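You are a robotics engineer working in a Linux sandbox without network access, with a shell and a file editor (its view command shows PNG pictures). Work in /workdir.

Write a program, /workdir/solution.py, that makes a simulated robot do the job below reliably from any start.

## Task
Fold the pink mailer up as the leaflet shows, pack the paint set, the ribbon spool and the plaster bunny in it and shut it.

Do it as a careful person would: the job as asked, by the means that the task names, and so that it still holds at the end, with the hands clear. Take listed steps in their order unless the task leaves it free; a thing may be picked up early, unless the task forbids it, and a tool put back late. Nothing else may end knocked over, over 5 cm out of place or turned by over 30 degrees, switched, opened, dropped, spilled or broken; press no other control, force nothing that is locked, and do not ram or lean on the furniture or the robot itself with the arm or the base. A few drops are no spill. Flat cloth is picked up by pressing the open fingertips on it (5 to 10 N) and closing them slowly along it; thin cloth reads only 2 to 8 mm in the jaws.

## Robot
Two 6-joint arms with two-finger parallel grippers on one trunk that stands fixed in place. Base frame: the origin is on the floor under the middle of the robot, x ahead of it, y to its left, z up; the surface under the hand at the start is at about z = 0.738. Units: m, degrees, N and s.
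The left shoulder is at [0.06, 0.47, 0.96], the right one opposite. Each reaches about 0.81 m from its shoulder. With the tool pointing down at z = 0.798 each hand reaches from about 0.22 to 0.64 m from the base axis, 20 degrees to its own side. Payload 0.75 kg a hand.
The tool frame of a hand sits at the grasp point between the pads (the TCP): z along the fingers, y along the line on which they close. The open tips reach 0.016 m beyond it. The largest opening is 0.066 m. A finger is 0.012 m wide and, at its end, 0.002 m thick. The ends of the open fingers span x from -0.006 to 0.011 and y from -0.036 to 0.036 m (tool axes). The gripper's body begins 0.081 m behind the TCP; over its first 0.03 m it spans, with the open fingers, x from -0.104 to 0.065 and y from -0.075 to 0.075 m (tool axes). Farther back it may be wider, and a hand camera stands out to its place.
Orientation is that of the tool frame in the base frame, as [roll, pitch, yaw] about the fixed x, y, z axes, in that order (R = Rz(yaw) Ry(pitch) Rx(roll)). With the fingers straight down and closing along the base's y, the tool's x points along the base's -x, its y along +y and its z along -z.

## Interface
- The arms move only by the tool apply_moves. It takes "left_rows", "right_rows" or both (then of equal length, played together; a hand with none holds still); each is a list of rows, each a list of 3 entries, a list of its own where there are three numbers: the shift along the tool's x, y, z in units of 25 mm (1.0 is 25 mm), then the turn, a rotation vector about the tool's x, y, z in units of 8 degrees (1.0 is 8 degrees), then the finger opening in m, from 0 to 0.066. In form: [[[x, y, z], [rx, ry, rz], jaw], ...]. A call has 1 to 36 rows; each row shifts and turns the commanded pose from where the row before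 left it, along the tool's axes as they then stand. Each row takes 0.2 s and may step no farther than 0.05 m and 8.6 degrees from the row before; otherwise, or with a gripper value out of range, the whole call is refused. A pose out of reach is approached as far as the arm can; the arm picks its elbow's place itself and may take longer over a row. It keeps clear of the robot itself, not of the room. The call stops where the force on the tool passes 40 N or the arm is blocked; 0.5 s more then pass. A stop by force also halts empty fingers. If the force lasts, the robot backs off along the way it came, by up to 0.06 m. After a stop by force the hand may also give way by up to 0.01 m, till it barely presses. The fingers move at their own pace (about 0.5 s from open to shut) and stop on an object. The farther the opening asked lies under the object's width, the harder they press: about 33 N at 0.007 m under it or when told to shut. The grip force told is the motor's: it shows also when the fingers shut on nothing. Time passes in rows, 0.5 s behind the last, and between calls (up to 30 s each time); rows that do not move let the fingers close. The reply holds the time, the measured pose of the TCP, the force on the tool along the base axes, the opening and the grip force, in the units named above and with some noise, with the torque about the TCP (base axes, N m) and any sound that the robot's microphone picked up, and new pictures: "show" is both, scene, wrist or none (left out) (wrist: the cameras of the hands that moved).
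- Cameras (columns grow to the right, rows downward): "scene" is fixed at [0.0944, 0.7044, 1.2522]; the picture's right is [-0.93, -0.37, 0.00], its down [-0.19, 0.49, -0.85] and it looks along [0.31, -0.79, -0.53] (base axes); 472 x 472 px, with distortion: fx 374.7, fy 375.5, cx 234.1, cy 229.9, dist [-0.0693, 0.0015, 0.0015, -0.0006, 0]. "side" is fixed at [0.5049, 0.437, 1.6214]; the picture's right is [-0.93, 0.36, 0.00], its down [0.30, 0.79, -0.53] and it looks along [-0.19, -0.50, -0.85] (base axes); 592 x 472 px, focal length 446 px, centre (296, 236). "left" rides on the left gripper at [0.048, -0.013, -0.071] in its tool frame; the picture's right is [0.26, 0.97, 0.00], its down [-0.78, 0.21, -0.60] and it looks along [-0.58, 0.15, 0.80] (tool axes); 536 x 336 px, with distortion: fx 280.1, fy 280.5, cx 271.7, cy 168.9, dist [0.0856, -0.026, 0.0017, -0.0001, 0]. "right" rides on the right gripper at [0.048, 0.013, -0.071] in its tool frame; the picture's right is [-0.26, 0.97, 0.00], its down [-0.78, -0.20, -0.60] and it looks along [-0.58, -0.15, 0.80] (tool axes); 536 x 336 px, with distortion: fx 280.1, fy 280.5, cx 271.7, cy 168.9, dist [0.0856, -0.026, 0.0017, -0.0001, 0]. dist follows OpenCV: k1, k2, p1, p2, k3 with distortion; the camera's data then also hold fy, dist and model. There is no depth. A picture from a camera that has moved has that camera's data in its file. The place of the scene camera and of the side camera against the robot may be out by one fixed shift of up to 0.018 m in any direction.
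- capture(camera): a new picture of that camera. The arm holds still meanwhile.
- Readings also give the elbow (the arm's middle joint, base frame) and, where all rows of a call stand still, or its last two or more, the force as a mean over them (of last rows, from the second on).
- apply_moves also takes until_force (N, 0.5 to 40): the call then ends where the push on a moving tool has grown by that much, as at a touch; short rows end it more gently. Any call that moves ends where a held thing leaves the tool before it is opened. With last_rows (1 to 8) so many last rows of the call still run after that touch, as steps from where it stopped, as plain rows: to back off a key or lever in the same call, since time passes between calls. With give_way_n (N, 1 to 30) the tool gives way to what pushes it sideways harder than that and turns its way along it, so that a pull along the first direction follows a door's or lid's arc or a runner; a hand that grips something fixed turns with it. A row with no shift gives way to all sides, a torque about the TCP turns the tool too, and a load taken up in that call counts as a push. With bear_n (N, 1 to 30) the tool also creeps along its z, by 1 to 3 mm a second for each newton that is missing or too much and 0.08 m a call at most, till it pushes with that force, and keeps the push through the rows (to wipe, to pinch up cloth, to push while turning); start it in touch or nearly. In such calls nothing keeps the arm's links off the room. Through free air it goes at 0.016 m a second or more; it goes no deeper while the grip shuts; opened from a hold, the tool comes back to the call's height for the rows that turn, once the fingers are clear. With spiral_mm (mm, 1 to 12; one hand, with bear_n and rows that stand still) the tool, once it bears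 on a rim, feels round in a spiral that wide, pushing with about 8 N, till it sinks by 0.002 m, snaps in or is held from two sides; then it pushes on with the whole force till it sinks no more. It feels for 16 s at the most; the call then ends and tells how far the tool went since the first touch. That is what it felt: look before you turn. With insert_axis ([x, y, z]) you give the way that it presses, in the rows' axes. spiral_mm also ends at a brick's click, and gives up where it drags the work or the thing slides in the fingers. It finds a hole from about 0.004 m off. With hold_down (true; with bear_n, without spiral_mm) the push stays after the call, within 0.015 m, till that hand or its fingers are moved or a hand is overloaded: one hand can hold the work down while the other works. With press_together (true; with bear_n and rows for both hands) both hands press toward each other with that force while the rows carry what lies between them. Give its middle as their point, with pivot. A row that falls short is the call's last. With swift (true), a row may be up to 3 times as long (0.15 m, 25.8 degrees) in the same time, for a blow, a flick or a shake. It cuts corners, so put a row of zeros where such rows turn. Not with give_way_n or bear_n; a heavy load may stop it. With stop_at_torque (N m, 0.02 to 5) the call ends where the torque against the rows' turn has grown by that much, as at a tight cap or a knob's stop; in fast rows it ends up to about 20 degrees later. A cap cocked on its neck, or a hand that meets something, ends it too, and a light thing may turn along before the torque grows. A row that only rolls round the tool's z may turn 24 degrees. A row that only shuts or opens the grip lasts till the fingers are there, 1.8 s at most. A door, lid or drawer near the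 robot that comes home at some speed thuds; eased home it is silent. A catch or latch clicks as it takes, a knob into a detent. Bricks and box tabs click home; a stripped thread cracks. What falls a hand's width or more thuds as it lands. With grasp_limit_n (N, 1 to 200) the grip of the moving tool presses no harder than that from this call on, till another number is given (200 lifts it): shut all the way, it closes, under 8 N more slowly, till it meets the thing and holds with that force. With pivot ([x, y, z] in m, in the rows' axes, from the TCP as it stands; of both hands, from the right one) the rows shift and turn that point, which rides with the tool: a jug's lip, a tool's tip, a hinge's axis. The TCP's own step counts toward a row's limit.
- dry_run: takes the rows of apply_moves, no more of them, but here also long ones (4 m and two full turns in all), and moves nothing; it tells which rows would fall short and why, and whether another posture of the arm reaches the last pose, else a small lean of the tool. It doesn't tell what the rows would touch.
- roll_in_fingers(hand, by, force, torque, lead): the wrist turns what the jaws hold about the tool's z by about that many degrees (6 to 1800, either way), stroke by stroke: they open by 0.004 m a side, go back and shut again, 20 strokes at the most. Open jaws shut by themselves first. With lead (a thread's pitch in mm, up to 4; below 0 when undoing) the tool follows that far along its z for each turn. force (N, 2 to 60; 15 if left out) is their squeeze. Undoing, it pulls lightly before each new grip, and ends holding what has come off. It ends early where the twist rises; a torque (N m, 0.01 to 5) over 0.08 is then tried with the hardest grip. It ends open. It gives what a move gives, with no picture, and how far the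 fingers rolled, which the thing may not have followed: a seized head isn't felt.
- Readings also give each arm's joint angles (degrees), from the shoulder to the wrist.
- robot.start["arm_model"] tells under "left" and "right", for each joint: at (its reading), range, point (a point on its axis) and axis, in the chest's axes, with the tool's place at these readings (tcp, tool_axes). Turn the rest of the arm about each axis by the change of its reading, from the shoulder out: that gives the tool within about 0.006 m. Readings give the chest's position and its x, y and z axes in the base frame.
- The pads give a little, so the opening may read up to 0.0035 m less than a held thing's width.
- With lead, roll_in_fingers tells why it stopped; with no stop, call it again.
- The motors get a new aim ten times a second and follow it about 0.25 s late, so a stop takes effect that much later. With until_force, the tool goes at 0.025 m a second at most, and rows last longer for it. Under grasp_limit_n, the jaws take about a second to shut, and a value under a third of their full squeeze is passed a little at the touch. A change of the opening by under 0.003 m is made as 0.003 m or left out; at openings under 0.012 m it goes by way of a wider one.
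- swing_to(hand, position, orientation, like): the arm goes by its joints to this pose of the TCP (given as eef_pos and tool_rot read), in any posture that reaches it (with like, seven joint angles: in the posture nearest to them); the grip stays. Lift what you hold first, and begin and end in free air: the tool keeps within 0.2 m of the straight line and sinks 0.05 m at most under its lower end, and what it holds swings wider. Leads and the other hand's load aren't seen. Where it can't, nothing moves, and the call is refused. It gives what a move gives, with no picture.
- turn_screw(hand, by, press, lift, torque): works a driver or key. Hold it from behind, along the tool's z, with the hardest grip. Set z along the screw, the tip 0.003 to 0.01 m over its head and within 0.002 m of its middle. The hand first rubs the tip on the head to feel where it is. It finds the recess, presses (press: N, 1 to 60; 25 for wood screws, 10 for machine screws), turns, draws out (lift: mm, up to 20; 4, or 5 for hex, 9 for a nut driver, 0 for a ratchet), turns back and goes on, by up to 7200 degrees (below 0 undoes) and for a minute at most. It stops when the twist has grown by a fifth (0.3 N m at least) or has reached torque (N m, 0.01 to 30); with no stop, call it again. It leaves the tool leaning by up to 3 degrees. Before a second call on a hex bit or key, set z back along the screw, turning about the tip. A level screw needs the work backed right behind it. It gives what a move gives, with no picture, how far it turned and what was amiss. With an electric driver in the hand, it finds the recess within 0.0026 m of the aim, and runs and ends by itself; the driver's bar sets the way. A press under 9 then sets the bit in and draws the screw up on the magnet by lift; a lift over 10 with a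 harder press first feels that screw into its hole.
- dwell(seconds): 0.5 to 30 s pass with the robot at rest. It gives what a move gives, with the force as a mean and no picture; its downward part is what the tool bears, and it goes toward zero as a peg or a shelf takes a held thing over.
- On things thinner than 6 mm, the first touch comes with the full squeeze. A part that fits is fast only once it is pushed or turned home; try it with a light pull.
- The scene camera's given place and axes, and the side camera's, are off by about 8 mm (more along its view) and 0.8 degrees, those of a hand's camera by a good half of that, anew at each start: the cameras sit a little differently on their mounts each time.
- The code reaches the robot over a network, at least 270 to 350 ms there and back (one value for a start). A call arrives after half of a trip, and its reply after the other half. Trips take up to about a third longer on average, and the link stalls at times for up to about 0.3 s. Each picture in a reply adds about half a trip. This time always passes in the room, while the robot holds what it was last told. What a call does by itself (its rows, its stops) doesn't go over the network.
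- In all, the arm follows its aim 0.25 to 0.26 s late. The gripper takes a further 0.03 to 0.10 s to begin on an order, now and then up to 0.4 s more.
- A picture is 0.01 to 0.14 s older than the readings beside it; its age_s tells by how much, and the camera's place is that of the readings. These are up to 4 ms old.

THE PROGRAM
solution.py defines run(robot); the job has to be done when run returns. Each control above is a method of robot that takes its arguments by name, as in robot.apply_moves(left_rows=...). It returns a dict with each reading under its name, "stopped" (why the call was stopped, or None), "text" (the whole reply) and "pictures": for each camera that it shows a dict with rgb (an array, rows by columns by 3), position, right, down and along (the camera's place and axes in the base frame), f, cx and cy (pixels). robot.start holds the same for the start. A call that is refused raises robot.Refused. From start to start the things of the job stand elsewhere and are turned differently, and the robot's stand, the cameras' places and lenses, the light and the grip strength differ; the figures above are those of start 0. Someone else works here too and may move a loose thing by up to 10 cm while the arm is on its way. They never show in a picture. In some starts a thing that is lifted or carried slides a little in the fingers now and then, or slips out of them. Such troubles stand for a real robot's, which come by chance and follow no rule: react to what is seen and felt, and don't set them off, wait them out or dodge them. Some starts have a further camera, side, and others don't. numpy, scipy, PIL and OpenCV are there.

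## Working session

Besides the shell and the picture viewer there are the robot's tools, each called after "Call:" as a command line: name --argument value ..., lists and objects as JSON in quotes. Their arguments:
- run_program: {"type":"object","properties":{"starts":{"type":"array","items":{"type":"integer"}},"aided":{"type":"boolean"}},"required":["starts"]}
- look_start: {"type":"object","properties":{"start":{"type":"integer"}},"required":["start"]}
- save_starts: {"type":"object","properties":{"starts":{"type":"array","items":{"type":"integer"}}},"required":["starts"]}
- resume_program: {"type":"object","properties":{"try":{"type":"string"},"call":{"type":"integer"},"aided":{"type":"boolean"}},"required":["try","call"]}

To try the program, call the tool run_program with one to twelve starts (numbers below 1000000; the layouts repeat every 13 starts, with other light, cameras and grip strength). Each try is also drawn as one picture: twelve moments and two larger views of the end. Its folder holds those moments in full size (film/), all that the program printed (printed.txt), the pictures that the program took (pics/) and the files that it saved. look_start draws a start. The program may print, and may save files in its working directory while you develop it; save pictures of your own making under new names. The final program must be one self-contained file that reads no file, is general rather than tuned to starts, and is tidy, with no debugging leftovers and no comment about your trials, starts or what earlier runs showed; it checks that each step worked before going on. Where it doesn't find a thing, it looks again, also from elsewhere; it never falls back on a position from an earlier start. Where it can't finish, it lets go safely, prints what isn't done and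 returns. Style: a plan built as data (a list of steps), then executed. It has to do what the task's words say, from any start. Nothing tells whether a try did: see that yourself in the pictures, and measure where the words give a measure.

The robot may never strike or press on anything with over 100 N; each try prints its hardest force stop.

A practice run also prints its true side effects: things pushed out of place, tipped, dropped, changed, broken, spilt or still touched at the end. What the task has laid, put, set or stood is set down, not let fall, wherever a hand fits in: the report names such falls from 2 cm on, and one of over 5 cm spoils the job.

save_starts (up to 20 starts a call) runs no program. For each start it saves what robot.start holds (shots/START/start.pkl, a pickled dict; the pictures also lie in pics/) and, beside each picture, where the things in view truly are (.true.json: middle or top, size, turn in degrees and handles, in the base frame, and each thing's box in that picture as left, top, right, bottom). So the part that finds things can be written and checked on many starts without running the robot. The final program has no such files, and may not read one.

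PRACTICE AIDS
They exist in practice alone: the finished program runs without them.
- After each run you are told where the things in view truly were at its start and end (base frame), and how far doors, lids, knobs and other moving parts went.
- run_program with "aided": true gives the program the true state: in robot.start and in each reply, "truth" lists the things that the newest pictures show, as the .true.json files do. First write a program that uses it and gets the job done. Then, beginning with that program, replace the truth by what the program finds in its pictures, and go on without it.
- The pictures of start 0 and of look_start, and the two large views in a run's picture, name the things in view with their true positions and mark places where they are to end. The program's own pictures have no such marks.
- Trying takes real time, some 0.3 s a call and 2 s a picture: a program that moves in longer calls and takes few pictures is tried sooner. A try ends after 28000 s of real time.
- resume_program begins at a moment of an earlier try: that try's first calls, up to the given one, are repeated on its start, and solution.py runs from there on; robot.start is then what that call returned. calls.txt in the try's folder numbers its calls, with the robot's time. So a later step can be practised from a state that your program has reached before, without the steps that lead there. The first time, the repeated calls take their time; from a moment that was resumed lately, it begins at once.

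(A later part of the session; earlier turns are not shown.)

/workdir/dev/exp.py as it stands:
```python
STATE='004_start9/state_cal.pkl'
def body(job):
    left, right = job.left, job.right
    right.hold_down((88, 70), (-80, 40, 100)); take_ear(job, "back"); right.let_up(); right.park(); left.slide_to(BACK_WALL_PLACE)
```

```bash
cd /workdir && cat src/55* src/60* src/70*
```

```text
# ---------------------------------------------------------------- calibrating

HOME = hand_pose((330, 300, 980), twist=120)
VIEWS = (((0, 200, 230), -90, 0, 90), ((70, 110, 150), 0, 10, 130), ((0, 130, 130), -130, 25, 60),
         ((10, 60, 130), -60, 15, 180), ((100, 160, 140), -150, 20, 20), ((-10, 170, 120), -10, 25, 150),
         ((40, 190, 150), 150, 12, 80))


def calibrate(rig):
    """Looks at the flat blank from many sides to learn where it, the cameras and the fingers truly are."""
    rig.calibration = calibration = Calibration()
    rig.move({hand: [Aim(mirrored(hand, HOME), OPEN)] for hand in HANDS}, speed=200)
    for hand in HANDS:
        rig.anchor(hand)
    pictures = [rig.look(name) for name in rig.fixed_cameras]
    finds = [search_blank(picture, TABLE_ROUGHLY) for picture in pictures]
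    blank = max(finds, key=lambda find: find[0])[1]
    calibration.values["blank"] = np.r_[blank[:3, 3], yaw_of(blank)]
    calibration.matches += filter(None, [match_blank(picture, find[1], (7, 5, 3, 2)) for picture, find in zip(pictures, finds)])
    for hand in HANDS:
        pictures, matched = [], 0
        for view in VIEWS:
            tip = shifted(mirrored(hand, hand_pose(*view)), (320, blank[1, 3] / 2, TABLE_ROUGHLY))
            if not rig.reaches(hand, tip):
                continue
            rig.move({hand: [Aim(tip)]}, speed=150, rest=1)
            rig.settle(hand, tries=0)
            pictures.append(rig.look(hand))
            match = match_blank(pictures[-1], calibration.blank if matched else search_blank(pictures[-1], TABLE_ROUGHLY)[1])
            if match:
                matched += 1
                calibration.matches.append(match)
                calibration.solve()
        rig.move({hand: [Aim(mirrored(hand, HOME))]}, speed=200)
        if matched < 5:
            raise Trouble(f"the {hand} camera does not find the flat mailer")
        calibration.fingers[hand] = FingerMatch(pictures)
        calibration.values[hand] = calibration.fingers[hand].six
        calibration.solve()
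    if calibration.errors().max() > 3:
        raise Trouble("the pictures of the flat mailer do not agree")


# ---------------------------------------------------------------- working on the mailer

PARK = hand_pose((330, 330, 930), -90, 10, 120)
HOOK_LEAN, HOOK_JAW, HOOK_FORCE = 7, 54, 6
TABLE_FRICTION = 0.3


def toward(heading, rise=0):
    return np.array([cos(heading) * cos(rise), sin(heading) * cos(rise), sin(rise)])


def pad_pose(place, heading, lean, twist, gap):
    """A hand whose rear finger, seen along the heading, ends at this place."""
    tip = hand_pose(place, heading, lean, twist)
    return tip @ pose((0, np.sign(tip[:3, 1] @ toward(heading)) * gap / 2, 0))


def grasp(panel, place, bearing, camera, folds):
    """A hand that pinches a panel at that place of the flat blank, reaching in from that bearing,
    with its camera to the left (1) or the right (-1) of the bearing."""
    across, along = toward(bearing + 90 * camera), -toward(bearing)
    flat = pose((*place, CARD / 2), np.column_stack([across, np.cross(along, across), along]))
    return panel_frames(folds)[panel] @ flat


def lowest(tip, gap):
    return carry(tip, list(product((-5, 5), (-gap / 2 - 1.5, gap / 2 + 1.5), [0])))[:, 2].min()


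class Hand:
    """One hand, moved in the mailer's frame. The right hand sees that frame mirrored, so that
    v is positive on each hand's own side and one stroke serves for both."""

    def __init__(self, job, name):
        self.job, self.rig, self.name = job, job.rig, name
        self.flip = np.array([1, SIDE[name], 1])

    @property
    def other(self):
        return self.job.hands[OTHER[self.name]]

    @property
    def tip(self):
        return mirrored(self.name, inverse(self.job.frame) @ self.rig.tip(self.name))

    @property
    def aim(self):
        return mirrored(self.name, inverse(self.job.frame) @ self.rig.aim(self.name))

    @property
    def gap(self):
        return self.rig.gap(self.name)

    def in_room(self, aim):
        aim = aim if isinstance(aim, Aim) else Aim(aim)
        frame = self.job.frame
        return Aim(frame @ mirrored(self.name, aim.pose), aim.jaw, frame[:3, :3] @ (self.flip * aim.push))

    def follow(self, *aims, speed=60, rest=0, **options):
        """Goes through the aims; if the other hand holds the card down, it bears against the pushes."""
        paths = {self.name: [self.in_room(aim) for aim in aims]}
        holder = self.other.name
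        held = self.rig.arms[holder].push
        if held[2] < -10 and (any(aim.push[:2].any() for aim in paths[self.name]) or held[:2].any()):
            paths[holder] = [Aim(self.rig.aim(holder), push=np.r_[-0.6 * aim.push[:2], held[2]])
                             for aim in paths[self.name]]
        self.rig.move(paths, speed, rest, **options)

    def travel(self, goal, jaw=OPEN):
        self.rig.travel(self.name, self.in_room(goal).pose, jaw, self.job.obstacles())

    def settle(self):
        self.rig.settle(self.name)

    def park(self):
        self.rig.travel(self.name, mirrored(self.name, PARK), OPEN, self.job.obstacles())

    def grip(self, jaw):
        self.follow(Aim(self.aim, jaw), rest=2)

    def pinch(self, what):
        self.grip(0)
        if not 1.0 < self.gap < 12:
            raise Trouble(f"the fingers missed {what}")

    def let_go(self, jaw=30, back=50):
        self.follow(self.tip)
        self.grip(jaw)
        self.follow(backed(self.aim, back), speed=100)

    def hold_down(self, place, stance, force=20, jaw=OPEN):
        """Presses the card onto the table with the fingertips."""
        tip = hand_pose((*place, 0), *stance)
        tip = shifted(tip, (CARD - lowest(tip, jaw)) * Z)
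        self.travel(shifted(tip, 18 * Z), jaw)
        self.follow(shifted(tip, 6 * Z), speed=40)
        self.settle()
        self.follow(tip, Aim(tip, push=-force * Z), speed=20)

    def let_up(self):
        self.follow(self.tip, shifted(self.tip, 15 * Z), speed=100)

    def crease(self, direction):
        """Presses on that way until the fingertips are at their aim, and gives the crease time to set."""
        push = self.job.frame[:3, :3].T @ self.rig.arms[self.name].push * self.flip
        for _ in range(4):
            short = (self.aim - self.tip)[:3, 3] @ direction
            push = push + np.clip(0.6 * short, 0, 3) * direction
            self.follow(Aim(self.aim, push=push), rest=6)
        if (self.aim - self.tip)[:3, 3] @ direction > 8:
            raise Trouble("the wall does not fold far enough")

    def slide_to(self, place):
        """Slides the mailer to that place by what the fingers pinch or press on."""
        job, goal = self.job, level_pose(*place[:2], self.job.frame[2, 3], place[2])
        held, down = self.tip, -self.rig.arms[self.name].push[2]
        aim = shifted(held, (self.aim - held)[2, 3] * Z)
        for _ in range(3):
            shift, spin = distance(job.frame, goal)
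            if shift < 6 and spin < 2.5:
                return
            way = unit(((goal - job.frame) @ mirrored(self.name, held))[:3, 3])
            push = min(down, 15) * (TABLE_FRICTION * way - Z)
            start, end = (frame @ mirrored(self.name, aim) for frame in (job.frame, goal))
            self.rig.move({self.name: [Aim(start, push=push), Aim(end, push=push), Aim(end, push=-down * Z)]}, 80)
            reached = self.rig.tip(self.name) @ inverse(mirrored(self.name, held))
            job.frame = level_pose(*reached[:2, 3], goal[2, 3], yaw_of(reached))


@dataclass
class FlatPanel:
    """A panel that lies flat on a hand's side of the mailer, to be stood up by its outer edge."""
    hand: Hand
    u: float
    crease: float
    length: float

    def pad(self, angle, beyond=0.0, above=0.0, gap=HOOK_JAW, lean=HOOK_LEAN):
        """The hand with its outer fingertip at the edge of the panel when that is raised so far."""
        place = (self.u, self.crease + beyond, above) + self.length * toward(90, angle)
        return pad_pose(place, -90, lean, 180, gap)

    def hook(self):
        """Bears against the edge with one fingertip and lifts it by friction, so that it stays ajar."""
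        def lifting(angles):
            return [Aim(self.pad(angle), push=-HOOK_FORCE * toward(90, max(angle - 8, 0.75 * angle)))
                    for angle in angles]

        hand = self.hand
        hand.travel(self.pad(0, 3.5, 25, OPEN))
        hand.follow(self.pad(0, 3.5, 7, OPEN), speed=50)
        hand.settle()
        for _ in range(6):
            height = lowest(hand.tip, OPEN)
            if height < 0.5:
                break
            hand.follow(shifted(hand.aim, -max(0.7, 0.8 * height) * Z), speed=20)
        hand.follow(Aim(hand.aim, HOOK_JAW), rest=1)
        hand.follow(Aim(shifted(hand.aim, 2.5 * Y), push=-HOOK_FORCE * Y - 2 * Z))
        hand.follow(*lifting((0, 4)), speed=3)
        hand.follow(*lifting((8, 14, 20)), speed=10)
        hand.follow(*lifting((30, 40, 50)), speed=25, rest=5)
        hand.follow(self.pad(50), self.pad(50, 25), self.pad(22, 9, 13), self.pad(22, 9, -16))

    def sweep_up(self, start, under, force):
        """Swings the panel upright with its edge on the outer finger's pad, and pinches it from above."""
        def upright(depth):
            return hand_pose((self.u, self.crease, self.length - depth), twist=180)

        self.hand.follow(*[Aim(self.pad(angle, 0, -under, lean=lean), push=-push * toward(90, angle / 2))
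                           for angle, lean, push in np.linspace((start, HOOK_LEAN, force), (64, 0, 1), 5)],
                         Aim(upright(20), 14), upright(30), speed=40)
        self.hand.pinch("the raised panel")


# ---------------------------------------------------------------- folding

BACK_WALL_PLACE, FRONT_WALL_PLACE, EAR_PLACE = (318, 102, 24), (395, 40, -8), (368, 38, 0)
OVERFOLD = 148
END = {"front": -1, "back": 1}


def ear_grasp(end, wall, ear, reach=24, slant=45):
    return grasp(f"left {end} ear", (92 * END[end], 90 + reach), 90 - slant * END[end], 1,
                 {f"{end} wall": wall, f"left {end} ear": ear})


def lid_grasp(wall, slope, place=(220, 40), bearing=45):
    return grasp("lid", place, bearing, 1, {"back wall": wall, "lid": slope - wall})


def take_ear(job, end):
    ear = FlatPanel(job.left, 90 * END[end], 90, 55)
    ear.hook()
    ear.sweep_up(22, 17, 1)
    job.expect({f"left {end} ear": 87})


def raise_back_wall(job):
    left, right = job.left, job.right
    right.hold_down((88, 70), (-80, 40, 100))
    job.locate()
    take_ear(job, "back")
    right.let_up()
    right.park()
    left.slide_to(BACK_WALL_PLACE)
    right.hold_down((-52, 33), (-67, 40, -67))
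    job.locate()
    left.grip(14)
    left.follow(ear_grasp("back", 0, 90))
    left.pinch("the ear")
    left.follow(*[ear_grasp("back", wall, ear) for wall, ear in
                  ((20, 80), (40, 60), (60, 35), (80, 0), (95, -30), (105, -45))], rest=10)
    left.follow(*[ear_grasp("back", wall, ear) for wall, ear in ((85, -25), (70, -10))])
    left.grip(50)
    job.expect(back_wall=52, left_back_ear=0)
    left.follow(backed(left.aim, 50))
    job.locate()
    left.travel(lid_grasp(52, 52, (200, 165), 60))
    left.follow(lid_grasp(52, 52, (200, 120), 60), lid_grasp(52, 52, (220, 100)), lid_grasp(52, 52))
    left.pinch("the lid")
    for wall, slope, force in ((70, 52, 4), (90, 50, 5), (120, 50, 6), (OVERFOLD, 52, 9)):
        left.follow(Aim(lid_grasp(wall, slope), push=force * toward(0, wall + 90)), speed=40)
    left.crease(toward(0, OVERFOLD + 90))
    left.follow(*[lid_grasp(wall, slope) for wall, slope in ((130, 44), (110, 37), (88, 32))])
    job.expect(back_wall=80, lid=-54, left_back_ear=-22, right_back_ear=-22)
    left.grip(40)
    left.follow(lid_grasp(82, 27, (220, 115)), lid_grasp(82, 27, (192, 115), 95))
    left.pinch("the lid's wing")
    right.let_up()
    right.park()
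    left.slide_to(FRONT_WALL_PLACE)
    left.grip(40)
    left.follow(backed(left.aim, 45))
    left.park()


def raise_front_wall(job):
    left, right = job.left, job.right
    job.locate()
    right.hold_down((-88, 60), (-90, 30, 90))
    job.locate()
    take_ear(job, "front")
    right.let_up()
    right.hold_down((30, 40), (0, 0, 0))
    job.locate()
    left.grip(14)
    left.follow(ear_grasp("front", 0, 90))
    left.pinch("the ear")
    for wall, ear in ((20, 80), (40, 60), (60, 35), (80, 5), (100, -25), (125, -45), (OVERFOLD, -50)):
        job.expect(front_wall=wall, left_front_ear=ear)
        left.follow(Aim(ear_grasp("front", wall, ear), push=6 * (wall > 130) * toward(180, wall + 90)))
    left.crease(toward(180, OVERFOLD + 90))
    left.follow(*[ear_grasp("front", wall, ear) for wall, ear in ((130, -40), (110, -30), (90, -25))])
    job.expect(front_wall=90, left_front_ear=-25, right_front_ear=-25)
    left.grip(40)
    left.follow(backed(left.aim, 50))
    left.park()


def ear_top_grasp(end, wall, ear, slant=80):
    return grasp(f"left {end} ear", (103 * END[end], 120), 90 - slant * END[end], 1,
                 {f"{end} wall": wall, f"left {end} ear": ear})


def fold_ear(job, side, end):
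    hand, name = job.hands[side], f"{side} {end} ear"
    wall, ear = job.folds[f"{end} wall"], max(job.folds[name], -15)
    hand.travel(backed(ear_top_grasp(end, wall, ear, 32), 45), 38)
    hand.follow(ear_top_grasp(end, wall, ear, 32), Aim(ear_top_grasp(end, wall, 15, 38), 24),
                ear_top_grasp(end, wall, 45, 60), Aim(ear_top_grasp(end, 86, 65), 14))
    hand.pinch("the ear")
    hand.follow(*[ear_top_grasp(end, 88, ear) for ear in np.linspace(75, 153, 6)], rest=20)
    hand.follow(*[ear_top_grasp(end, 88, ear) for ear in (135, 115, 95)])
    job.expect({name: 90})
    hand.let_go()


def side_folds(outer, roll):
    return {"left outer wall": outer, "left wall top": roll / 2, "left inner wall": roll / 2}


def straddle(outer, inner):
    """The hand whose two fingertips are at these places (v, w) across the side wall."""
    span = np.subtract(inner, outer)
    lean = np.degrees(np.arctan2(span[1], -span[0]))
    return Aim(hand_pose((30, *(outer + span / 2)), -90, lean, 180), min(OPEN, np.linalg.norm(span)))


def hold_front_wall(hand):
    tip = grasp("front wall", (-103, 47), 150, 1, {"front wall": 88})
    hand.travel(backed(tip, 45), 30)
    hand.follow(tip)
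    hand.pinch("the front wall")
    hand.follow(Aim(tip, push=-8 * Z))


def raise_side_wall(job, side):
    hand = job.hands[side]

    def inner_grasp(outer, roll):
        return grasp("left inner wall", (0, 206), 90, 1, side_folds(outer, roll))

    hand.other.slide_to((388, -35 * SIDE[side], 0))
    job.locate()
    wall, held = FlatPanel(hand, 0, 165, 72.2), hand.other.aim
    hand.travel(wall.pad(0, 8, 25, OPEN))
    hand.follow(wall.pad(0, 8, 4, OPEN))
    hand.settle()
    hand.other.follow(turn_about((59, 0, 0), 12 * Y) @ held)
    hand.follow(Aim(wall.pad(0, -3, 4), HOOK_JAW), Aim(wall.pad(0, -3, 4), push=-2 * Y), speed=20)
    hand.other.follow(held, Aim(held, push=-8 * Z))
    wall.sweep_up(12, 11, 5)
    hand.follow(inner_grasp(0, 90), inner_grasp(2, 110), rest=10)
    hand.follow(*[inner_grasp(*angles) for angles in ((25, 82), (45, 58), (68, 34))], rest=10)
    hand.follow(inner_grasp(50, 42), inner_grasp(36, 48))
    job.expect({f"{side} outer wall": 35, f"{side} wall top": 0, f"{side} inner wall": 48})
    hand.let_go()


def roll_side_wall(job, side):
    hand = job.hands[side]
    start = straddle((215, 44), (183, 76))
    hand.travel(start.pose, start.jaw)
    hand.follow(straddle((167, 44), (135, 76)), straddle((136, 54), (104, 86)), straddle((113, 54), (81, 86)))
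    hand.follow(*[straddle((96, min(54, w)), (v, w)) for v, w in ((60, 80), (56, 65), (58, 52), (66, 42), (76, 38), (83, 38))],
                speed=20)
    hand.grip(0)
    job.expect({f"{side} outer wall": 90, f"{side} wall top": 60, f"{side} inner wall": 120})


def lock_side_wall(job, side):
    hand, other = job.hands[side], job.hands[OTHER[side]]
    other.let_go()
    job.locate()
    top = hand_pose((-36, -89, 75), -5, 49, 88) @ pose((0, 3, 0))
    other.travel(shifted(top, (-6, 0, 12)), 6)
    other.follow(shifted(top, 5 * Z))
    other.settle()
    other.follow(top, Aim(top, push=-10 * Z), speed=20)
    heard = job.rig.clicks
    for force in (20, 22, 25):
        hand.grip(12)
        other.follow(Aim(top, push=-force * Z), rest=10)
        hand.follow(Aim(hand.aim, 0), rest=10)
        hand.grip(14)
        if job.rig.clicks > heard:
            break
    hand.grip(36)
    job.expect({f"{side} wall top": 90, f"{side} inner wall": 90, "back wall": 88})
    other.follow(other.tip, shifted(other.tip, (-4, 0, 8)), backed(shifted(other.tip, 8 * Z), 40))
    hand.follow(backed(hand.aim, 55))
```

```bash
cd /workdir && cat dev/devkit.py dev/exphead.py dev/exp_half.py dev/fake.py dev/design.py dev/lg.py mk out
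```

```text
# ================= dev only
import pickle, os, traceback
np.set_printoptions(precision=1,suppress=True,linewidth=220)
class Spy:
    """logs calls"""
    def __init__(s,robot,n=0):
        s.r=robot; s.start=robot.start; s.Refused=robot.Refused; s.n=n; s.log=[]; s.T={}; s.seen={}; s.note(robot.start); s.rig=None
    def note(s,rep):
        for t in rep.get('truth',[]): k=t['name'].replace('pink mailer ',''); s.T[k]=t; s.seen[k]=s.n
    def __getattr__(s,name):
        f=getattr(s.r,name)
        def call(**kw):
            rep=f(**kw); s.n+=1; s.note(rep)
            s.log.append(dict(n=s.n,call=name,rep={k:v for k,v in rep.items() if k!='pictures'},arms={h:(a.aim.copy(),a.sense.copy(),a.command.copy()) for h,a in s.rig.arms.items()}))
            for l in rep['text'].split('\n'):
                if not l.startswith(('t:','left_','right_','chest','taken','truth')) and 'joints allow' not in l: print('   !',s.n,l[:260])
            return rep
        return call
    def box(s):
        m=s.T['pink mailer']; return level_pose(*(1000*np.array(m['centre'])-[0,0,1.5]),m['yaw']+90)
    def folds(s,fresh=False): return {k:t['now'] for k,t in s.T.items() if 'now' in t and (not fresh or s.seen[k]==s.n)}
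    def say(s):
        if 'pink mailer' not in s.T: return ''
        m=s.T['pink mailer']
        now={'@':f"{round(1000*m['centre'][0])},{round(1000*m['centre'][1])},{m['yaw']+90:.0f}",'t':str(m['tilt']),**{''.join(w[0] for w in k.split()).upper():str(round(a)) for k,a in sorted(s.folds().items())}}
        old=s.__dict__.get('said',{}); s.said=now
        return ' '.join(k+v for k,v in now.items() if old.get(k,'0')!=v)
def dump_state(rig,name,**extra):
    pickle.dump(dict(n=rig.robot.n,values=rig.calibration.values,arms={h:dict(a.__dict__) for h,a in rig.arms.items()},cams=rig.fixed_cameras,T=rig.robot.T,reading={k:v for k,v in rig.reading.items() if k!='pictures'},**extra),open(f'state_{name}.pkl','wb'))
    print('== state',name,'at call',rig.robot.n)
def make_rig(robot,state=None):
    if state: robot.start.update({k:v for k,v in state['reading'].items() if k not in robot.start})
    spy=Spy(robot,state['n'] if state else 0); rig=Rig(spy); spy.rig=rig
    if state:
        rig.calibration.values=state['values']; rig.fixed_cameras=state['cams']
        for h,a in rig.arms.items(): a.__dict__.update(state['arms'][h])
        for k,t in state['T'].items():
            if k not in spy.T and 'truth' in robot.start: spy.T[k]=t; spy.seen[k]=0
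    return rig
FAKE=False; SHOOT=False; QUIET=False
class DevJob:
    def __init__(s,rig,st):
        s.rig=rig; s.spy=rig.robot; s.frame=st.get('B',rig.calibration.blank); s.OFF=st.get('OFF',s.frame@inverse(s.spy.box()))
        s.folds=st.get('folds',{}); s.hands={h:Hand(s,h) for h in HANDS}; s.left,s.right=s.hands.values()
    def locate(s):
        if FAKE: return
        old=s.frame; s.frame=s.OFF@s.spy.box(); s.frame[2,3]=old[2,3]; d=distance(old,s.frame)
        if d[0]>4 or d[1]>2: print('  locate off',np.array(d))
        if SHOOT: s.shoot(s.spy.n)
    def obstacles(s): return carry(s.frame,card_points(s.folds))
    def save(s,name):
        if not FAKE: dump_state(s.rig,name,B=s.frame,OFF=s.OFF,folds=s.folds); s.spy.said={}; print('==  ',s.spy.say())
    def expect(s,d={},**k): s.folds.update(d); s.folds.update({a.replace('_',' '):b for a,b in k.items()})
    def shoot(s,name):
        if FAKE: return
        P=[(n,s.spy.capture(camera=n)['pictures'][n]) for n in (*s.rig.fixed_cameras,*HANDS)]
        pickle.dump(dict(P=P,reading={k:v for k,v in s.rig.reading.items() if k!='pictures'},values=s.rig.calibration.values,B=s.frame,true=s.spy.folds(),folds=s.folds,T=s.spy.T,OFF=s.OFF),open(f'shot_{name}.pkl','wb'))
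    def wait(s,t): s.rig.reading=s.spy.dwell(seconds=t); print('  wait',t,s.spy.say())
_follow=Hand.follow
def follow(s,*a,**k):
    _follow(s,*a,**k); import sys
    f=sys._getframe(1)
    if QUIET: return
    if f.f_code.co_name in('hold_down','let_up') and k.get('speed')!=20 or f.f_code.co_name=='hook' and k.get('speed')!=25: return
    A=s.aim[:3,3]; print(s.job.spy.n,s.name[0],f.f_code.co_name[:5],*np.round(A).astype(int),'e',*np.round(s.tip[:3,3]-A).astype(int),'g',round(s.gap,1),s.job.spy.say())
Hand.follow=follow
def run(robot):
    global rig,spy,job
    st=pickle.load(open('/workdir/runs/'+STATE,'rb')) if FAKE or robot.start['t']>1 else None
    rig=make_rig(robot,st); spy=rig.robot
    try:
        if not st: calibrate(rig); print('cal',rig.calibration.errors(),rig.fixed_cameras); dump_state(rig,'cal')
        job=DevJob(rig,st or {}); body(job)
    except Exception: print(traceback.format_exc()[-400:])
    pickle.dump(spy.log,open('log.pkl','wb')); print('\n'*3000)
STATE='004_start9/state_cal.pkl'; SHOOT=True; QUIET=True
def body(job):
    raise_back_wall(job); job.save('back'); raise_front_wall(job); job.save('front')
    job.right.let_up(); job.right.park(); job.locate()
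    hold_front_wall(job.right); job.right.slide_to(EAR_PLACE); job.locate()
    fold_ear(job,'left','back'); fold_ear(job,'left','front'); job.right.let_go(); job.right.park(); job.locate()
    hold_front_wall(job.left); job.locate()
    fold_ear(job,'right','back'); fold_ear(job,'right','front'); job.right.park(); job.save('ears')
    for side in ('right','left'):
        if side=='left': hold_front_wall(job.right)
        raise_side_wall(job,side); job.save('r'+side); roll_side_wall(job,side); lock_side_wall(job,side)
        job.hands[OTHER[side]].park(); job.locate(); job.save(side)
    job.left.park(); job.locate(); job.save('walls')
"""dry run of solution.py against a kinematic stand-in: reach and clearance only"""
import sys,pickle,os,io,contextlib; sys.path[:0]=['/workdir','/workdir/dev']
import solution as S, numpy as np
from scipy.spatial.transform import Rotation
st=pickle.load(open('/workdir/runs/'+S.STATE,'rb'))
if os.environ.get('LAY'):
    from vis0 import truth
    m=truth(int(os.environ['LAY']))['pink mailer']; st['B']=S.level_pose(*(1000*np.array(m['centre'])-[0,0,1.5]),m['yaw']+90)
class Fake:
    class Refused(Exception): pass
    def __init__(s): s.start=dict(st['reading'],pictures={})
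    def rep(s):
        r=dict(s.start,text='',stopped=None,truth=[])
        for h,a in S.rig.arms.items():
            T=S.forward(h,a.aim)@S.inverse(S.TIP_FROM_TCP)
            r[h+'_eef_pos']=T[:3,3]/1000; r[h+'_tool_rot']=Rotation.from_matrix(T[:3,:3]).as_euler('xyz',degrees=True); r[h+'_joint angles']=np.insert(a.aim,2,0); r[h+'_finger_gap']=max(a.jaw,2)/1000
        return r
    def apply_moves(s,**k): return s.rep()
    dwell=swing_to=apply_moves
S.FAKE=True; S.Rig.look=lambda s,n:None
from design import clr
LAST=[0]
def v2(s,ways):
    import traceback; fr=[f for f in traceback.extract_stack() if f.filename.endswith('solution.py')]
    tips={k:s.tip(k) for k in S.HANDS}; g={k:s.gap(k) for k in S.HANDS}; worst={}; n=len(next(iter(ways.values()))); stop=False
    def note(k,v,i,lim):
        if v<lim and v<worst.get(k,(1e9,))[0]: worst[k]=(v,i)
    for i,stage in enumerate(zip(*ways.values())):
        for h,a in zip(ways,stage):
            q=s.calibration.joints_for(h,a.pose); tips[h],g[h]=a.pose,a.jaw
            if q is None: note(h[0]+':FAR',0,i,1); stop=True; continue
            m=np.minimum(q-S.JOINT_RANGE[:,0],S.JOINT_RANGE[:,1]-q); note(f'{h[0]}:J{m.argmin()+1}',m.min(),i,2); note(h[0]+':q3',q[2],i,42)
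            note(h[0]+':platform',S.off_platform(S.forward(h,q+S.give(h,q,a.push)),a.jaw),i,10)
        note('hands',S.hands_apart(tips,g),i,9)
        for h in list(ways)[:1]:
            for k,v in clr(S.inverse(S.job.frame)@tips[h],g[h],S.job.folds).items():
                if (not k.endswith('.f') or os.environ.get('F')) and 'slide_to' not in fr[2].line: note(h[0]+':'+k,v,i,3)
    key={k:round(v/3) for k,(v,i) in worst.items()}; new=key!=LAST[0]; LAST[0]=key
    if worst and new: print('VET',fr[2].line[:48],'|',' '.join(f'{k}={v:.0f}@{i}' for k,(v,i) in worst.items()),f'/{n}',file=sys.stderr)
    if stop: raise S.Trouble('far')
S.Rig.vet=v2
os.chdir('/workdir/tmp'); b=io.StringIO()
with contextlib.redirect_stdout(b): S.run(Fake())
t=b.getvalue().strip(); print('calls',S.spy.n-st['n'], t[-400:] if 'Error' in t[-300:] or 'Trouble' in t[-300:] else 'ok')
import sys; sys.path.insert(0,'/workdir')
import solution as S, numpy as np, cv2
PTS={}
for n,p in S.PANELS.items():
    c=p.corners; e=[a+(b-a)*t for a,b in zip(c,np.roll(c,-1,0)) for t in np.linspace(0,1,int(np.linalg.norm(b-a)/5)+2)]
    g=[(x,y,1.5) for x in np.arange(c[:,0].min(),c[:,0].max(),16) for y in np.arange(c[:,1].min(),c[:,1].max(),16) if cv2.pointPolygonTest(c[:,:2].astype(np.float32),(float(x),float(y)),False)>0]
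    PTS[n]=np.array(e+g)
PARTS=['f','f','rail','D405','cam','wrist']
def ab(n): return ''.join(w[0] for w in n.split()).upper()
def clr(T,gap,folds):
    """clearance of a hand (mailer frame) from each raised panel"""
    sol=S.hand_solid(round(gap)); out={}; I=S.inverse(T)
    for n,F in S.panel_frames(folds).items():
        P=S.carry(F,PTS[n])
        if P[:,2].max()<5: continue
        P=S.carry(I,P); d=[(P@h.equations[:,:3].T+h.equations[:,3]).max(-1).min()-1.5 for h in sol.hulls]
        out[ab(n)+'.'+PARTS[int(np.argmin(d))]]=min(d)
    P=S.carry(T,sol.points[sol.points[:,2]<-20]); out['table']=P[:,2].min()
    return out
from solution import *
from scipy.optimize import differential_evolution
FRAME=[level_pose(382,30,739,0)]
def margins(hands,folds,touch={}):
    """hands: name -> (pose in the hand's own mirrored frame, gap, push)"""
    B=FRAME[0]; out={}; tips={}; g={}
    for h,(T,gap,push) in hands.items():
        T=mirrored(h,T); tips[h],g[h]=B@T,gap; q=backward(h,tips[h])
        if q is None: out[h[0]+':far']=-40-(np.linalg.norm(carry(tips[h],-TIP_FROM_WRIST)-SHOULDER[h])-600); continue
        m=np.minimum(q-JOINT_RANGE[:,0],JOINT_RANGE[:,1]-q); out[f'{h[0]}:J{m.argmin()+1}']=2*m.min(); out[h[0]+':q3']=q[2]-32
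        out[h[0]+':platform']=off_platform(forward(h,q+give(h,q,B[:3,:3]@(np.array([1,SIDE[h],1])*push))),gap)-6
        for k,v in clr(T,gap,folds).items():
            if k!='table' and not (k.endswith('.f') and k[:-2] in touch.get(h,())): out[h[0]+':'+k]=v
        out[h[0]+':table']=carry(T,hand_solid(round(gap)).points[hand_solid(round(gap)).points[:,2]<-50])[:,2].min()-3
    if len(hands)>1: out['hands']=hands_apart(tips,g)-4
    return out
def worst(stages):
    w={}
    for i,st in enumerate(stages):
        for k,v in margins(*st).items():
            if v<w.get(k,(1e9,))[0]: w[k]=(v,i)
    return w
def show(stages,n=6): print('  '.join(f'{k}={v:.0f}@{i}' for k,(v,i) in sorted(worst(stages).items(),key=lambda e:e[1])[:n]))
def optimise(make,x0,extra=lambda x:0,sd=10,it=22,n=24,seed=0):
    rng=np.random.default_rng(seed); m=np.array(x0,float); C=np.eye(len(m))*np.square(sd); best=(1e9,m)
    def cost(x):
        v=np.array([v for v,_ in worst(make(*x)).values()]); return 2*np.log(np.exp(-v/2).sum()+np.exp(-11))+extra(x)
    for _ in range(it):
        xs=rng.multivariate_normal(m,C,n); c=np.array([cost(x) for x in xs]); o=np.argsort(c)[:n//4]
        if c[o[0]]<best[0]: best=c[o[0]],xs[o[0]]
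        d=xs[o]-m; C=0.7*C+0.3*d.T@d/len(o); m=xs[o].mean(0)
    x=np.round(best[1]); print(x.astype(int).tolist(),round(-best[0],1),end='  '); show(make(*x)); return x
def holder(u,v,heading,lean,flip=0,jaw=66,f=20):
    T=hand_pose((u,v,0),heading,lean,heading+180*flip); return shifted(T,(3-lowest(T,jaw))*Z),jaw,-f*Z
"""lg.py run state from to hand: tip in true mailer frame per call"""
import pickle,numpy as np,sys
sys.path.insert(0,'/workdir')
import solution as S
run,state,a,b,h=sys.argv[1:6]
L=pickle.load(open(f'/workdir/runs/{run}/log.pkl','rb')); st=pickle.load(open('/workdir/runs/'+state,'rb'))
C=S.Calibration(); C.values=st['values']; T=dict(st['T']); old={}
for l in L:
    r=l['rep']
    for t in r.get('truth',[]): T[t['name'].replace('pink mailer ','')]=t
    if int(a)<=l['n']<=int(b):
        m=T['pink mailer']; B=st['OFF']@S.level_pose(*(1000*np.array(m['centre'])-[0,0,1.5]),m['yaw']+90); B[2,3]=st['B'][2,3]
        tip,aim=(S.mirrored(h,S.inverse(B)@C.true_pose(h,q)) for q in (S.read_joints(r,h),l['arms'][h][0])); g=1000*r[h+'_finger_gap']
        now={''.join(w[0] for w in k.split()).upper():round(t['now']) for k,t in T.items() if 'now' in t}; now['z']=m['centre'][2]
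        print(l['n'],'tip',tip[:3,3],'e',(tip-aim)[:3,3],'g',round(g,1),'fingers',S.carry(tip,[(0,g/2,0),(0,-g/2,0)])[:,1:].ravel(),r[h+'_contact_force'],{k:v for k,v in now.items() if old and old.get(k)!=v}); old=now
#!/bin/bash
cd /workdir; cat src/[1-7]* dev/devkit.py dev/exphead.py dev/exp.py > solution.py; python3 dev/fake.py
#!/bin/bash
d=$(ls -dt /workdir/runs/*/ | head -1); echo $d; grep -v '^$' $d/printed.txt | cut -c1-${1:-240}
```

```bash
cd /workdir && cp dev/exp_half.py dev/exp.py && ./mk
```

```text
calls 228 okVET left.follow(Aim(lid_grasp(wall, slope), push=for | l:LLW.rail=2@4 /5
VET left.follow(Aim(lid_grasp(wall, slope), push=for | l:LLW.rail=-11@2 /5
VET left.crease(toward(0, OVERFOLD + 90)) | l:LLW.rail=-8@0 /1
VET left.follow(*[lid_grasp(wall, slope) for wall, s | l:L.rail=3@0 l:LLW.rail=-16@0 l:TF.D405=0@3 /9
VET right.hold_down((30, 40), (0, 0, 0)) | r:q3=39@21 /23
VET left.follow(ear_grasp("front", 0, 90)) | l:platform=9@6 /7
VET left.follow(Aim(ear_grasp("front", wall, ear), p | r:q3=40@0 /4
VET self.follow(self.tip, shifted(self.tip, 15 * Z), | r:q3=40@3 /4
VET hand.follow(*[ear_top_grasp(end, 88, ear) for ea | hands=6@16 /17
VET hand.follow(*[ear_top_grasp(end, 88, ear) for ea | r:q3=37@16 /17
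VET hand.follow(*[ear_top_grasp(end, 88, ear) for ea | hands=6@16 /17
```

Call:
run_program --starts '[0,3,6,11]' --aided true

```text
start 0: the program ran to its end; ended at 79 s after 36 calls; force stops 0; side effects: none; picture: runs/053_start0/film.png
truly, at the start (base frame, m): pink mailer middle [0.276, -0.006, 0.74], turned -108.0 degrees; paint set middle [0.538, -0.316, 0.754], turned 131.0 degrees; pink mailer inside top [0.28, -0.007, 0.741], turned -108.0 degrees; ribbon spool middle [0.593, -0.273, 0.753], turned 128.0 degrees; plaster bunny middle [0.474, -0.365, 0.773], turned -142.0 degrees; pink mailer left back ear middle [0.399, 0.077, 0.74], turned to 0.0 degrees (shut 90.0, open 0.0); pink mailer back wall middle [0.365, -0.035, 0.74], turned to -0.0 degrees (shut 90.0, open 0.0); pink mailer left outer wall middle [0.315, 0.116, 0.74], turned to -0.0 degrees (shut 90.0, open 0.0); pink mailer left wall top middle [0.326, 0.152, 0.74], turned to 0.0 degrees (shut 90.0, open 0.0); pink mailer left lid wing middle [0.486, 0.04, 0.74], turned to 0.0 degrees (shut 90.0, open 0.0); pink mailer lid middle [0.453, -0.063, 0.74], turned to -0.0 degrees (shut 90.0, open 0.0); pink mailer left inner wall middle [0.338, 0.187, 0.74], turned to 0.0 degrees (shut 90.0, open 0.0); pink mailer left front ear middle [0.224, 0.133, 0.74], turned to -0.0 degrees (shut 90.0, open 0.0); pink mailer front wall middle [0.187, 0.022, 0.74], turned to 0.0 degrees (shut 90.0, open 0.0); packing tray middle [0.534, -0.319, 0.744], turned 128.0 degrees; pink mailer right back ear middle [0.329, -0.145, 0.74], turned to 0.0 degrees (shut 90.0, open 0.0)
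truly, at the end (base frame, m): pink mailer middle [0.276, -0.006, 0.74], turned -108.0 degrees; paint set middle [0.538, -0.316, 0.754], turned 131.0 degrees; pink mailer inside top [0.28, -0.007, 0.741], turned -108.0 degrees; ribbon spool middle [0.593, -0.273, 0.753], turned 128.0 degrees; plaster bunny middle [0.474, -0.365, 0.773], turned -142.0 degrees; pink mailer left inner wall middle [0.338, 0.187, 0.74], turned to 0.0 degrees (shut 90.0, open 0.0); pink mailer right inner wall middle [0.214, -0.2, 0.74], turned to 0.0 degrees (shut 90.0, open 0.0); pink mailer right back ear middle [0.329, -0.145, 0.74], turned to 0.0 degrees (shut 90.0, open 0.0); pink mailer left wall top middle [0.326, 0.152, 0.74], turned to 0.0 degrees (shut 90.0, open 0.0); pink mailer right lid wing middle [0.42, -0.165, 0.74], turned to 0.0 degrees (shut 90.0, open 0.0); pink mailer right wall top middle [0.226, -0.164, 0.74], turned to 0.0 degrees (shut 90.0, open 0.0); pink mailer left outer wall middle [0.315, 0.116, 0.74], turned to -0.0 degrees (shut 90.0, open 0.0); pink mailer right outer wall middle [0.237, -0.128, 0.74], turned to -0.0 degrees (shut 90.0, open 0.0); pink mailer left front ear middle [0.224, 0.133, 0.74], turned to -0.0 degrees (shut 90.0, open 0.0); packing tray middle [0.534, -0.319, 0.744], turned 128.0 degrees; pink mailer left back ear middle [0.399, 0.077, 0.74], turned to 0.0 degrees (shut 90.0, open 0.0)
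truly, parts that move: pink mailer left back ear turns from 90 (shut) to 0 (open) degrees: 0 at the start, 0 to 0 on the way, 0 at the end; pink mailer back wall turns from 90 (shut) to 0 (open) degrees: -0 at the start, -0 to -0 on the way, -0 at the end; pink mailer left outer wall turns from 90 (shut) to 0 (open) degrees: -0 at the start, -0 to -0 on the way, -0 at the end; pink mailer left wall top turns from 90 (shut) to 0 (open) degrees: 0 at the start, 0 to 0 on the way, 0 at the end; pink mailer left lid wing turns from 90 (shut) to 0 (open) degrees: 0 at the start, 0 to 0 on the way, 0 at the end; pink mailer lid turns from 90 (shut) to 0 (open) degrees: -0 at the start, -0 to -0 on the way, -0 at the end; pink mailer left inner wall turns from 90 (shut) to 0 (open) degrees: 0 at the start, 0 to 0 on the way, 0 at the end; pink mailer left front ear turns from 90 (shut) to 0 (open) degrees: -0 at the start, -0 to -0 on the way, -0 at the end

start 3: the program ran to its end; ended at 77 s after 35 calls; force stops 0; side effects: none; picture: runs/053_start3/film.png
truly, at the start (base frame, m): pink mailer middle [0.274, -0.003, 0.746], turned -116.0 degrees; paint set middle [0.438, -0.365, 0.761], turned 91.0 degrees; pink mailer inside top [0.278, -0.005, 0.748], turned -116.0 degrees; ribbon spool middle [0.508, -0.368, 0.76], turned 88.0 degrees; plaster bunny middle [0.358, -0.361, 0.779], turned 178.0 degrees; pink mailer back wall middle [0.358, -0.045, 0.746], turned to -0.0 degrees (shut 90.0, open 0.0); pink mailer left back ear middle [0.408, 0.06, 0.746], turned to 0.0 degrees (shut 90.0, open 0.0); pink mailer left outer wall middle [0.331, 0.112, 0.746], turned to -0.0 degrees (shut 90.0, open 0.0); pink mailer lid middle [0.44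, -0.085, 0.746], turned to -0.0 degrees (shut 90.0, open 0.0); pink mailer left lid wing middle [0.488, 0.011, 0.746], turned to 0.0 degrees (shut 90.0, open 0.0); pink mailer left wall top middle [0.348, 0.146, 0.746], turned to 0.0 degrees (shut 90.0, open 0.0); pink mailer right back ear middle [0.305, -0.148, 0.746], turned to 0.0 degrees (shut 90.0, open 0.0); pink mailer front wall middle [0.191, 0.038, 0.746], turned to 0.0 degrees (shut 90.0, open 0.0); pink mailer left inner wall middle [0.364, 0.179, 0.746], turned to 0.0 degrees (shut 90.0, open 0.0); pink mailer left front ear middle [0.243, 0.142, 0.746], turned to -0.0 degrees (shut 90.0, open 0.0); pink mailer right outer wall middle [0.217, -0.118, 0.746], turned to -0.0 degrees (shut 90.0, open 0.0)
truly, at the end (base frame, m): pink mailer middle [0.274, -0.003, 0.746], turned -116.0 degrees; paint set middle [0.438, -0.365, 0.761], turned 91.0 degrees; pink mailer inside top [0.278, -0.005, 0.748], turned -116.0 degrees; ribbon spool middle [0.508, -0.368, 0.76], turned 88.0 degrees; plaster bunny middle [0.358, -0.361, 0.779], turned 178.0 degrees; packing tray middle [0.433, -0.365, 0.751], turned 88.0 degrees; pink mailer left inner wall middle [0.364, 0.179, 0.746], turned to 0.0 degrees (shut 90.0, open 0.0); pink mailer right lid wing middle [0.393, -0.182, 0.746], turned to 0.0 degrees (shut 90.0, open 0.0); pink mailer left wall top middle [0.348, 0.146, 0.746], turned to 0.0 degrees (shut 90.0, open 0.0); pink mailer right back ear middle [0.305, -0.148, 0.746], turned to 0.0 degrees (shut 90.0, open 0.0); pink mailer left front ear middle [0.243, 0.142, 0.746], turned to -0.0 degrees (shut 90.0, open 0.0); pink mailer left outer wall middle [0.331, 0.112, 0.746], turned to -0.0 degrees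 (shut 90.0, open 0.0); pink mailer right inner wall middle [0.184, -0.185, 0.746], turned to 0.0 degrees (shut 90.0, open 0.0); pink mailer right wall top middle [0.2, -0.152, 0.746], turned to 0.0 degrees (shut 90.0, open 0.0); pink mailer right outer wall middle [0.217, -0.118, 0.746], turned to -0.0 degrees (shut 90.0, open 0.0); pink mailer lid middle [0.44, -0.085, 0.746], turned to -0.0 degrees (shut 90.0, open 0.0)
truly, parts that move: pink mailer back wall turns from 90 (shut) to 0 (open) degrees: -0 at the start, -0 to -0 on the way, -0 at the end; pink mailer left back ear turns from 90 (shut) to 0 (open) degrees: 0 at the start, 0 to 0 on the way, 0 at the end; pink mailer left outer wall turns from 90 (shut) to 0 (open) degrees: -0 at the start, -0 to -0 on the way, -0 at the end; pink mailer lid turns from 90 (shut) to 0 (open) degrees: -0 at the start, -0 to -0 on the way, -0 at the end; pink mailer left lid wing turns from 90 (shut) to 0 (open) degrees: 0 at the start, 0 to 0 on the way, 0 at the end; pink mailer left wall top turns from 90 (shut) to 0 (open) degrees: 0 at the start, 0 to 0 on the way, 0 at the end; pink mailer right back ear turns from 90 (shut) to 0 (open) degrees: 0 at the start, 0 to 0 on the way, 0 at the end; pink mailer front wall turns from 90 (shut) to 0 (open) degrees: 0 at the start, 0 to 0 on the way, 0 at the end

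start 6: the program ran to its end; ended at 289 s after 146 calls; force stops 0; side effects: kit box is still touched; kit box left front ear is still touched; picture: runs/053_start6/film.png
truly, at the start (base frame, m): pink mailer middle [0.3, 0.119, 0.747], turned -64.0 degrees; paint set middle [0.623, -0.117, 0.762], turned -123.0 degrees; pink mailer inside top [0.304, 0.121, 0.749], turned -64.0 degrees; ribbon spool middle [0.567, -0.076, 0.761], turned -126.0 degrees; plaster bunny middle [0.688, -0.164, 0.781], turned -36.0 degrees; pink mailer right front ear middle [0.268, -0.026, 0.747], turned to -0.0 degrees (shut 90.0, open 0.0); pink mailer right wall top middle [0.373, -0.03, 0.747], turned to 0.0 degrees (shut 90.0, open 0.0); pink mailer right inner wall middle [0.389, -0.064, 0.747], turned to 0.0 degrees (shut 90.0, open 0.0); pink mailer right outer wall middle [0.356, 0.004, 0.747], turned to -0.0 degrees (shut 90.0, open 0.0); pink mailer front wall middle [0.216, 0.078, 0.747], turned to 0.0 degrees (shut 90.0, open 0.0); pink mailer left outer wall middle [0.244, 0.234, 0.747], turned to -0.0 degrees (shut 90.0, open 0.0); pink mailer back wall middle [0.384, 0.16, 0.747], turned to -0.0 degrees (shut 90.0, open 0.0); pink mailer left wall top middle [0.227, 0.268, 0.747], turned to 0.0 degrees (shut 90.0, open 0.0); pink mailer left back ear middle [0.332, 0.264, 0.747], turned to 0.0 degrees (shut 90.0, open 0.0); pink mailer right back ear middle [0.434, 0.055, 0.747], turned to 0.0 degrees (shut 90.0, open 0.0); pink mailer left inner wall middle [0.211, 0.301, 0.747], turned to 0.0 degrees (shut 90.0, open 0.0)
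truly, at the end (base frame, m): pink mailer middle [0.385, 0.044, 0.747], turned -98.0 degrees; paint set middle [0.623, -0.117, 0.762], turned -123.0 degrees; pink mailer inside top [0.389, 0.044, 0.749], turned -98.0 degrees; plaster bunny middle [0.688, -0.164, 0.781], turned -36.0 degrees; pink mailer left front ear middle [0.307, 0.151, 0.774], turned to 80.2 degrees (shut 90.0, open 0.0); pink mailer back wall middle [0.452, 0.035, 0.781], turned to 75.5 degrees (shut 90.0, open 0.0); pink mailer right outer wall middle [0.366, -0.083, 0.748], turned to 0.0 degrees (shut 90.0, open 0.0); pink mailer front wall middle [0.292, 0.057, 0.748], turned to 0.0 degrees (shut 90.0, open 0.0); pink mailer left outer wall middle [0.403, 0.171, 0.748], turned to 0.3 degrees (shut 90.0, open 0.0); pink mailer left wall top middle [0.408, 0.208, 0.748], turned to -0.0 degrees (shut 90.0, open 0.0); pink mailer right wall top middle [0.361, -0.12, 0.748], turned to 0.0 degrees (shut 90.0, open 0.0); pink mailer lid middle [0.512, 0.026, 0.838], turned to -51.0 degrees (shut 90.0, open 0.0); pink mailer right front ear middle [0.277, -0.058, 0.748], turned to 0.3 degrees (shut 90.0, open 0.0); pink mailer right lid wing middle [0.497, -0.081, 0.839], turned to 1.3 degrees (shut 90.0, open 0.0); pink mailer left inner wall middle [0.413, 0.245, 0.748], turned to -0.0 degrees (shut 90.0, open 0.0); pink mailer left back ear middle [0.471, 0.149, 0.779], turned to -7.0 degrees (shut 90.0, open 0.0)
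truly, parts that move: pink mailer right front ear turns from 90 (shut) to 0 (open) degrees: -0 at the start, -0 to 0.3 on the way, 0.3 at the end; pink mailer right wall top turns from 90 (shut) to 0 (open) degrees: 0 at the start, 0 to 0 on the way, 0 at the end; pink mailer right inner wall turns from 90 (shut) to 0 (open) degrees: 0 at the start, 0 to 0 on the way, -0 at the end; pink mailer right outer wall turns from 90 (shut) to 0 (open) degrees: -0 at the start, -0 to 0.3 on the way, 0 at the end; pink mailer front wall turns from 90 (shut) to 0 (open) degrees: 0 at the start, 0 to 0.4 on the way, 0 at the end; pink mailer left outer wall turns from 90 (shut) to 0 (open) degrees: -0 at the start, -0 to 0.3 on the way, 0.3 at the end; pink mailer back wall turns from 90 (shut) to 0 (open) degrees: -0 at the start, -0 to 151.3 on the way, 75.5 at the end; pink mailer left wall top turns from 90 (shut) to 0 (open) degrees: 0 at the start, 0 to 0 on the way, -0 at the end

start 11: the program ran to its end; ended at 80 s after 36 calls; force stops 0; side effects: none; picture: runs/053_start11/film.png
truly, at the start (base frame, m): pink mailer middle [0.323, 0.019, 0.735], turned -57.0 degrees; paint set middle [0.435, -0.343, 0.75], turned 61.0 degrees; pink mailer inside top [0.326, 0.021, 0.737], turned -57.0 degrees; ribbon spool middle [0.494, -0.381, 0.749], turned 58.0 degrees; plaster bunny middle [0.368, -0.3, 0.768], turned 148.0 degrees; pink mailer front wall middle [0.245, -0.032, 0.735], turned to 0.0 degrees (shut 90.0, open 0.0); pink mailer left outer wall middle [0.253, 0.126, 0.735], turned to -0.0 degrees (shut 90.0, open 0.0); pink mailer left front ear middle [0.182, 0.066, 0.735], turned to -0.0 degrees (shut 90.0, open 0.0); pink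 mailer back wall middle [0.401, 0.07, 0.735], turned to -0.0 degrees (shut 90.0, open 0.0); packing tray middle [0.431, -0.34, 0.74], turned 58.0 degrees; pink mailer right front ear middle [0.309, -0.129, 0.735], turned to -0.0 degrees (shut 90.0, open 0.0); pink mailer right outer wall middle [0.393, -0.088, 0.735], turned to -0.0 degrees (shut 90.0, open 0.0); pink mailer left wall top middle [0.232, 0.158, 0.735], turned to 0.0 degrees (shut 90.0, open 0.0); pink mailer left back ear middle [0.336, 0.167, 0.735], turned to 0.0 degrees (shut 90.0, open 0.0); pink mailer right back ear middle [0.464, -0.028, 0.735], turned to 0.0 degrees (shut 90.0, open 0.0); pink mailer right wall top middle [0.414, -0.12, 0.735], turned to 0.0 degrees (shut 90.0, open 0.0)
truly, at the end (base frame, m): pink mailer middle [0.323, 0.019, 0.735], turned -57.0 degrees; paint set middle [0.435, -0.343, 0.75], turned 61.0 degrees; pink mailer inside top [0.326, 0.021, 0.737], turned -57.0 degrees; ribbon spool middle [0.494, -0.381, 0.749], turned 58.0 degrees; plaster bunny middle [0.368, -0.3, 0.768], turned 148.0 degrees; packing tray middle [0.431, -0.34, 0.74], turned 58.0 degrees; pink mailer left lid wing middle [0.419, 0.211, 0.735], turned to 0.0 degrees (shut 90.0, open 0.0); pink mailer left back ear middle [0.336, 0.167, 0.735], turned to 0.0 degrees (shut 90.0, open 0.0); pink mailer right front ear middle [0.309, -0.129, 0.735], turned to -0.0 degrees (shut 90.0, open 0.0); pink mailer left inner wall middle [0.212, 0.189, 0.735], turned to 0.0 degrees (shut 90.0, open 0.0); pink mailer right inner wall middle [0.434, -0.151, 0.735], turned to 0.0 degrees (shut 90.0, open 0.0); pink mailer left wall top middle [0.232, 0.158, 0.735], turned to 0.0 degrees (shut 90.0, open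 0.0); pink mailer right wall top middle [0.414, -0.12, 0.735], turned to 0.0 degrees (shut 90.0, open 0.0); pink mailer left outer wall middle [0.253, 0.126, 0.735], turned to -0.0 degrees (shut 90.0, open 0.0); pink mailer right outer wall middle [0.393, -0.088, 0.735], turned to -0.0 degrees (shut 90.0, open 0.0); pink mailer lid middle [0.478, 0.121, 0.735], turned to -0.0 degrees (shut 90.0, open 0.0)
truly, parts that move: pink mailer front wall turns from 90 (shut) to 0 (open) degrees: 0 at the start, 0 to 0 on the way, 0 at the end; pink mailer left outer wall turns from 90 (shut) to 0 (open) degrees: -0 at the start, -0 to -0 on the way, -0 at the end; pink mailer left front ear turns from 90 (shut) to 0 (open) degrees: -0 at the start, -0 to -0 on the way, -0 at the end; pink mailer back wall turns from 90 (shut) to 0 (open) degrees: -0 at the start, -0 to -0 on the way, -0 at the end; pink mailer right front ear turns from 90 (shut) to 0 (open) degrees: -0 at the start, -0 to -0 on the way, -0 at the end; pink mailer right outer wall turns from 90 (shut) to 0 (open) degrees: -0 at the start, -0 to -0 on the way, -0 at the end; pink mailer left wall top turns from 90 (shut) to 0 (open) degrees: 0 at the start, 0 to 0 on the way, 0 at the end; pink mailer left back ear turns from 90 (shut) to 0 (open) degrees: 0 at the start, 0 to 0 on the way, 0 at the end
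```

```bash
cd /workdir && cat > outs <<'E'
#!/bin/bash
# outs [run number] [width]: printed.txt of every start of a run
n=${1:-$(ls /workdir/runs | sort | tail -1 | cut -d_ -f1)}
for d in /workdir/runs/${n}_*; do echo "## $(basename $d)"; grep -v '^$' $d/printed.txt | cut -c1-${2:-200}; done
E
chmod +x outs; ./outs 053
```

```text
## 053_start0
cal [0.1 0.2 0.3 0.5 0.3 0.3 0.3 0.3 0.4 0.3 0.4 0.3 0.2 0.3 0.2 0.4] ['scene', 'side']
== state cal at call 35
^^^^^^^^^^^^^^^^^^^^^^^^^^^^^^^^^^^^^^^^^^^^^^^^^^^^^^^^^^^^^^^^^^^^
  File "solution.py", line 1181, in call
    rep=f(**kw); s.n+=1; s.note(rep)
           ~~~~~~~~~~~~^^
Refused: 0.0660952380952381 is not a number from 0 to 0.066
## 053_start11
cal [0.1 0.1 0.4 0.4 0.3 0.3 0.4 0.3 0.2 0.3 0.3 0.4 0.4 0.2 0.2 0.3] ['scene', 'side']
== state cal at call 35
^^^^^^^^^^^^^^^^^^^^^^^^^^^^^^^^^^^^^^^^^^^^^^^^^^^^^^^^^^^^^^^^^^^
  File "solution.py", line 1181, in call
    rep=f(**kw); s.n+=1; s.note(rep)
           ~~~~~~~~~~~~^^
Refused: 0.06609500000000001 is not a number from 0 to 0.066
## 053_start3
cameras); dump_state(rig,'cal')
               ~~~~~~~~~^^^^^
  File "solution.py", line 809, in calibrate
    calibration.fingers[hand] = FingerMatch(pictures)
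                                ~~~~~~~~~~~^^^^^^^^^^
  File "solution.py", line 430, in __init__
    raise Trouble(f"the {first.name} camera does not show the fingertips")
<run_path>.Trouble: the right camera does not show the fingertips
## 053_start6
cal [0.1 0.2 0.4 0.4 0.3 0.3 0.3 0.3 0.3 0.3 0.2 0.2 0.3 0.3 0.4 0.2] ['scene', 'side']
== state cal at call 35
== state back at call 107
==   @384,44,-8 BW73 LBE-7 L-51 RBE-22 RLW1
  locate off [7.7 0.5]
*a,**k); import sys
    ~~~~~~~^^^^^^^^^^
  File "solution.py", line 882, in follow
    self.rig.move(paths, speed, rest, **options)
    ~~~~~~~~~~~~~^^^^^^^^^^^^^^^^^^^^^^^^^^^^^^^
  File "solution.py", line 715, in move
    self.vet(ways)
    ~~~~~~~~^^^^^^
  File "solution.py", line 700, in vet
    raise Trouble("an arm cannot follow its path")
<run_path>.Trouble: an arm cannot follow its path
```

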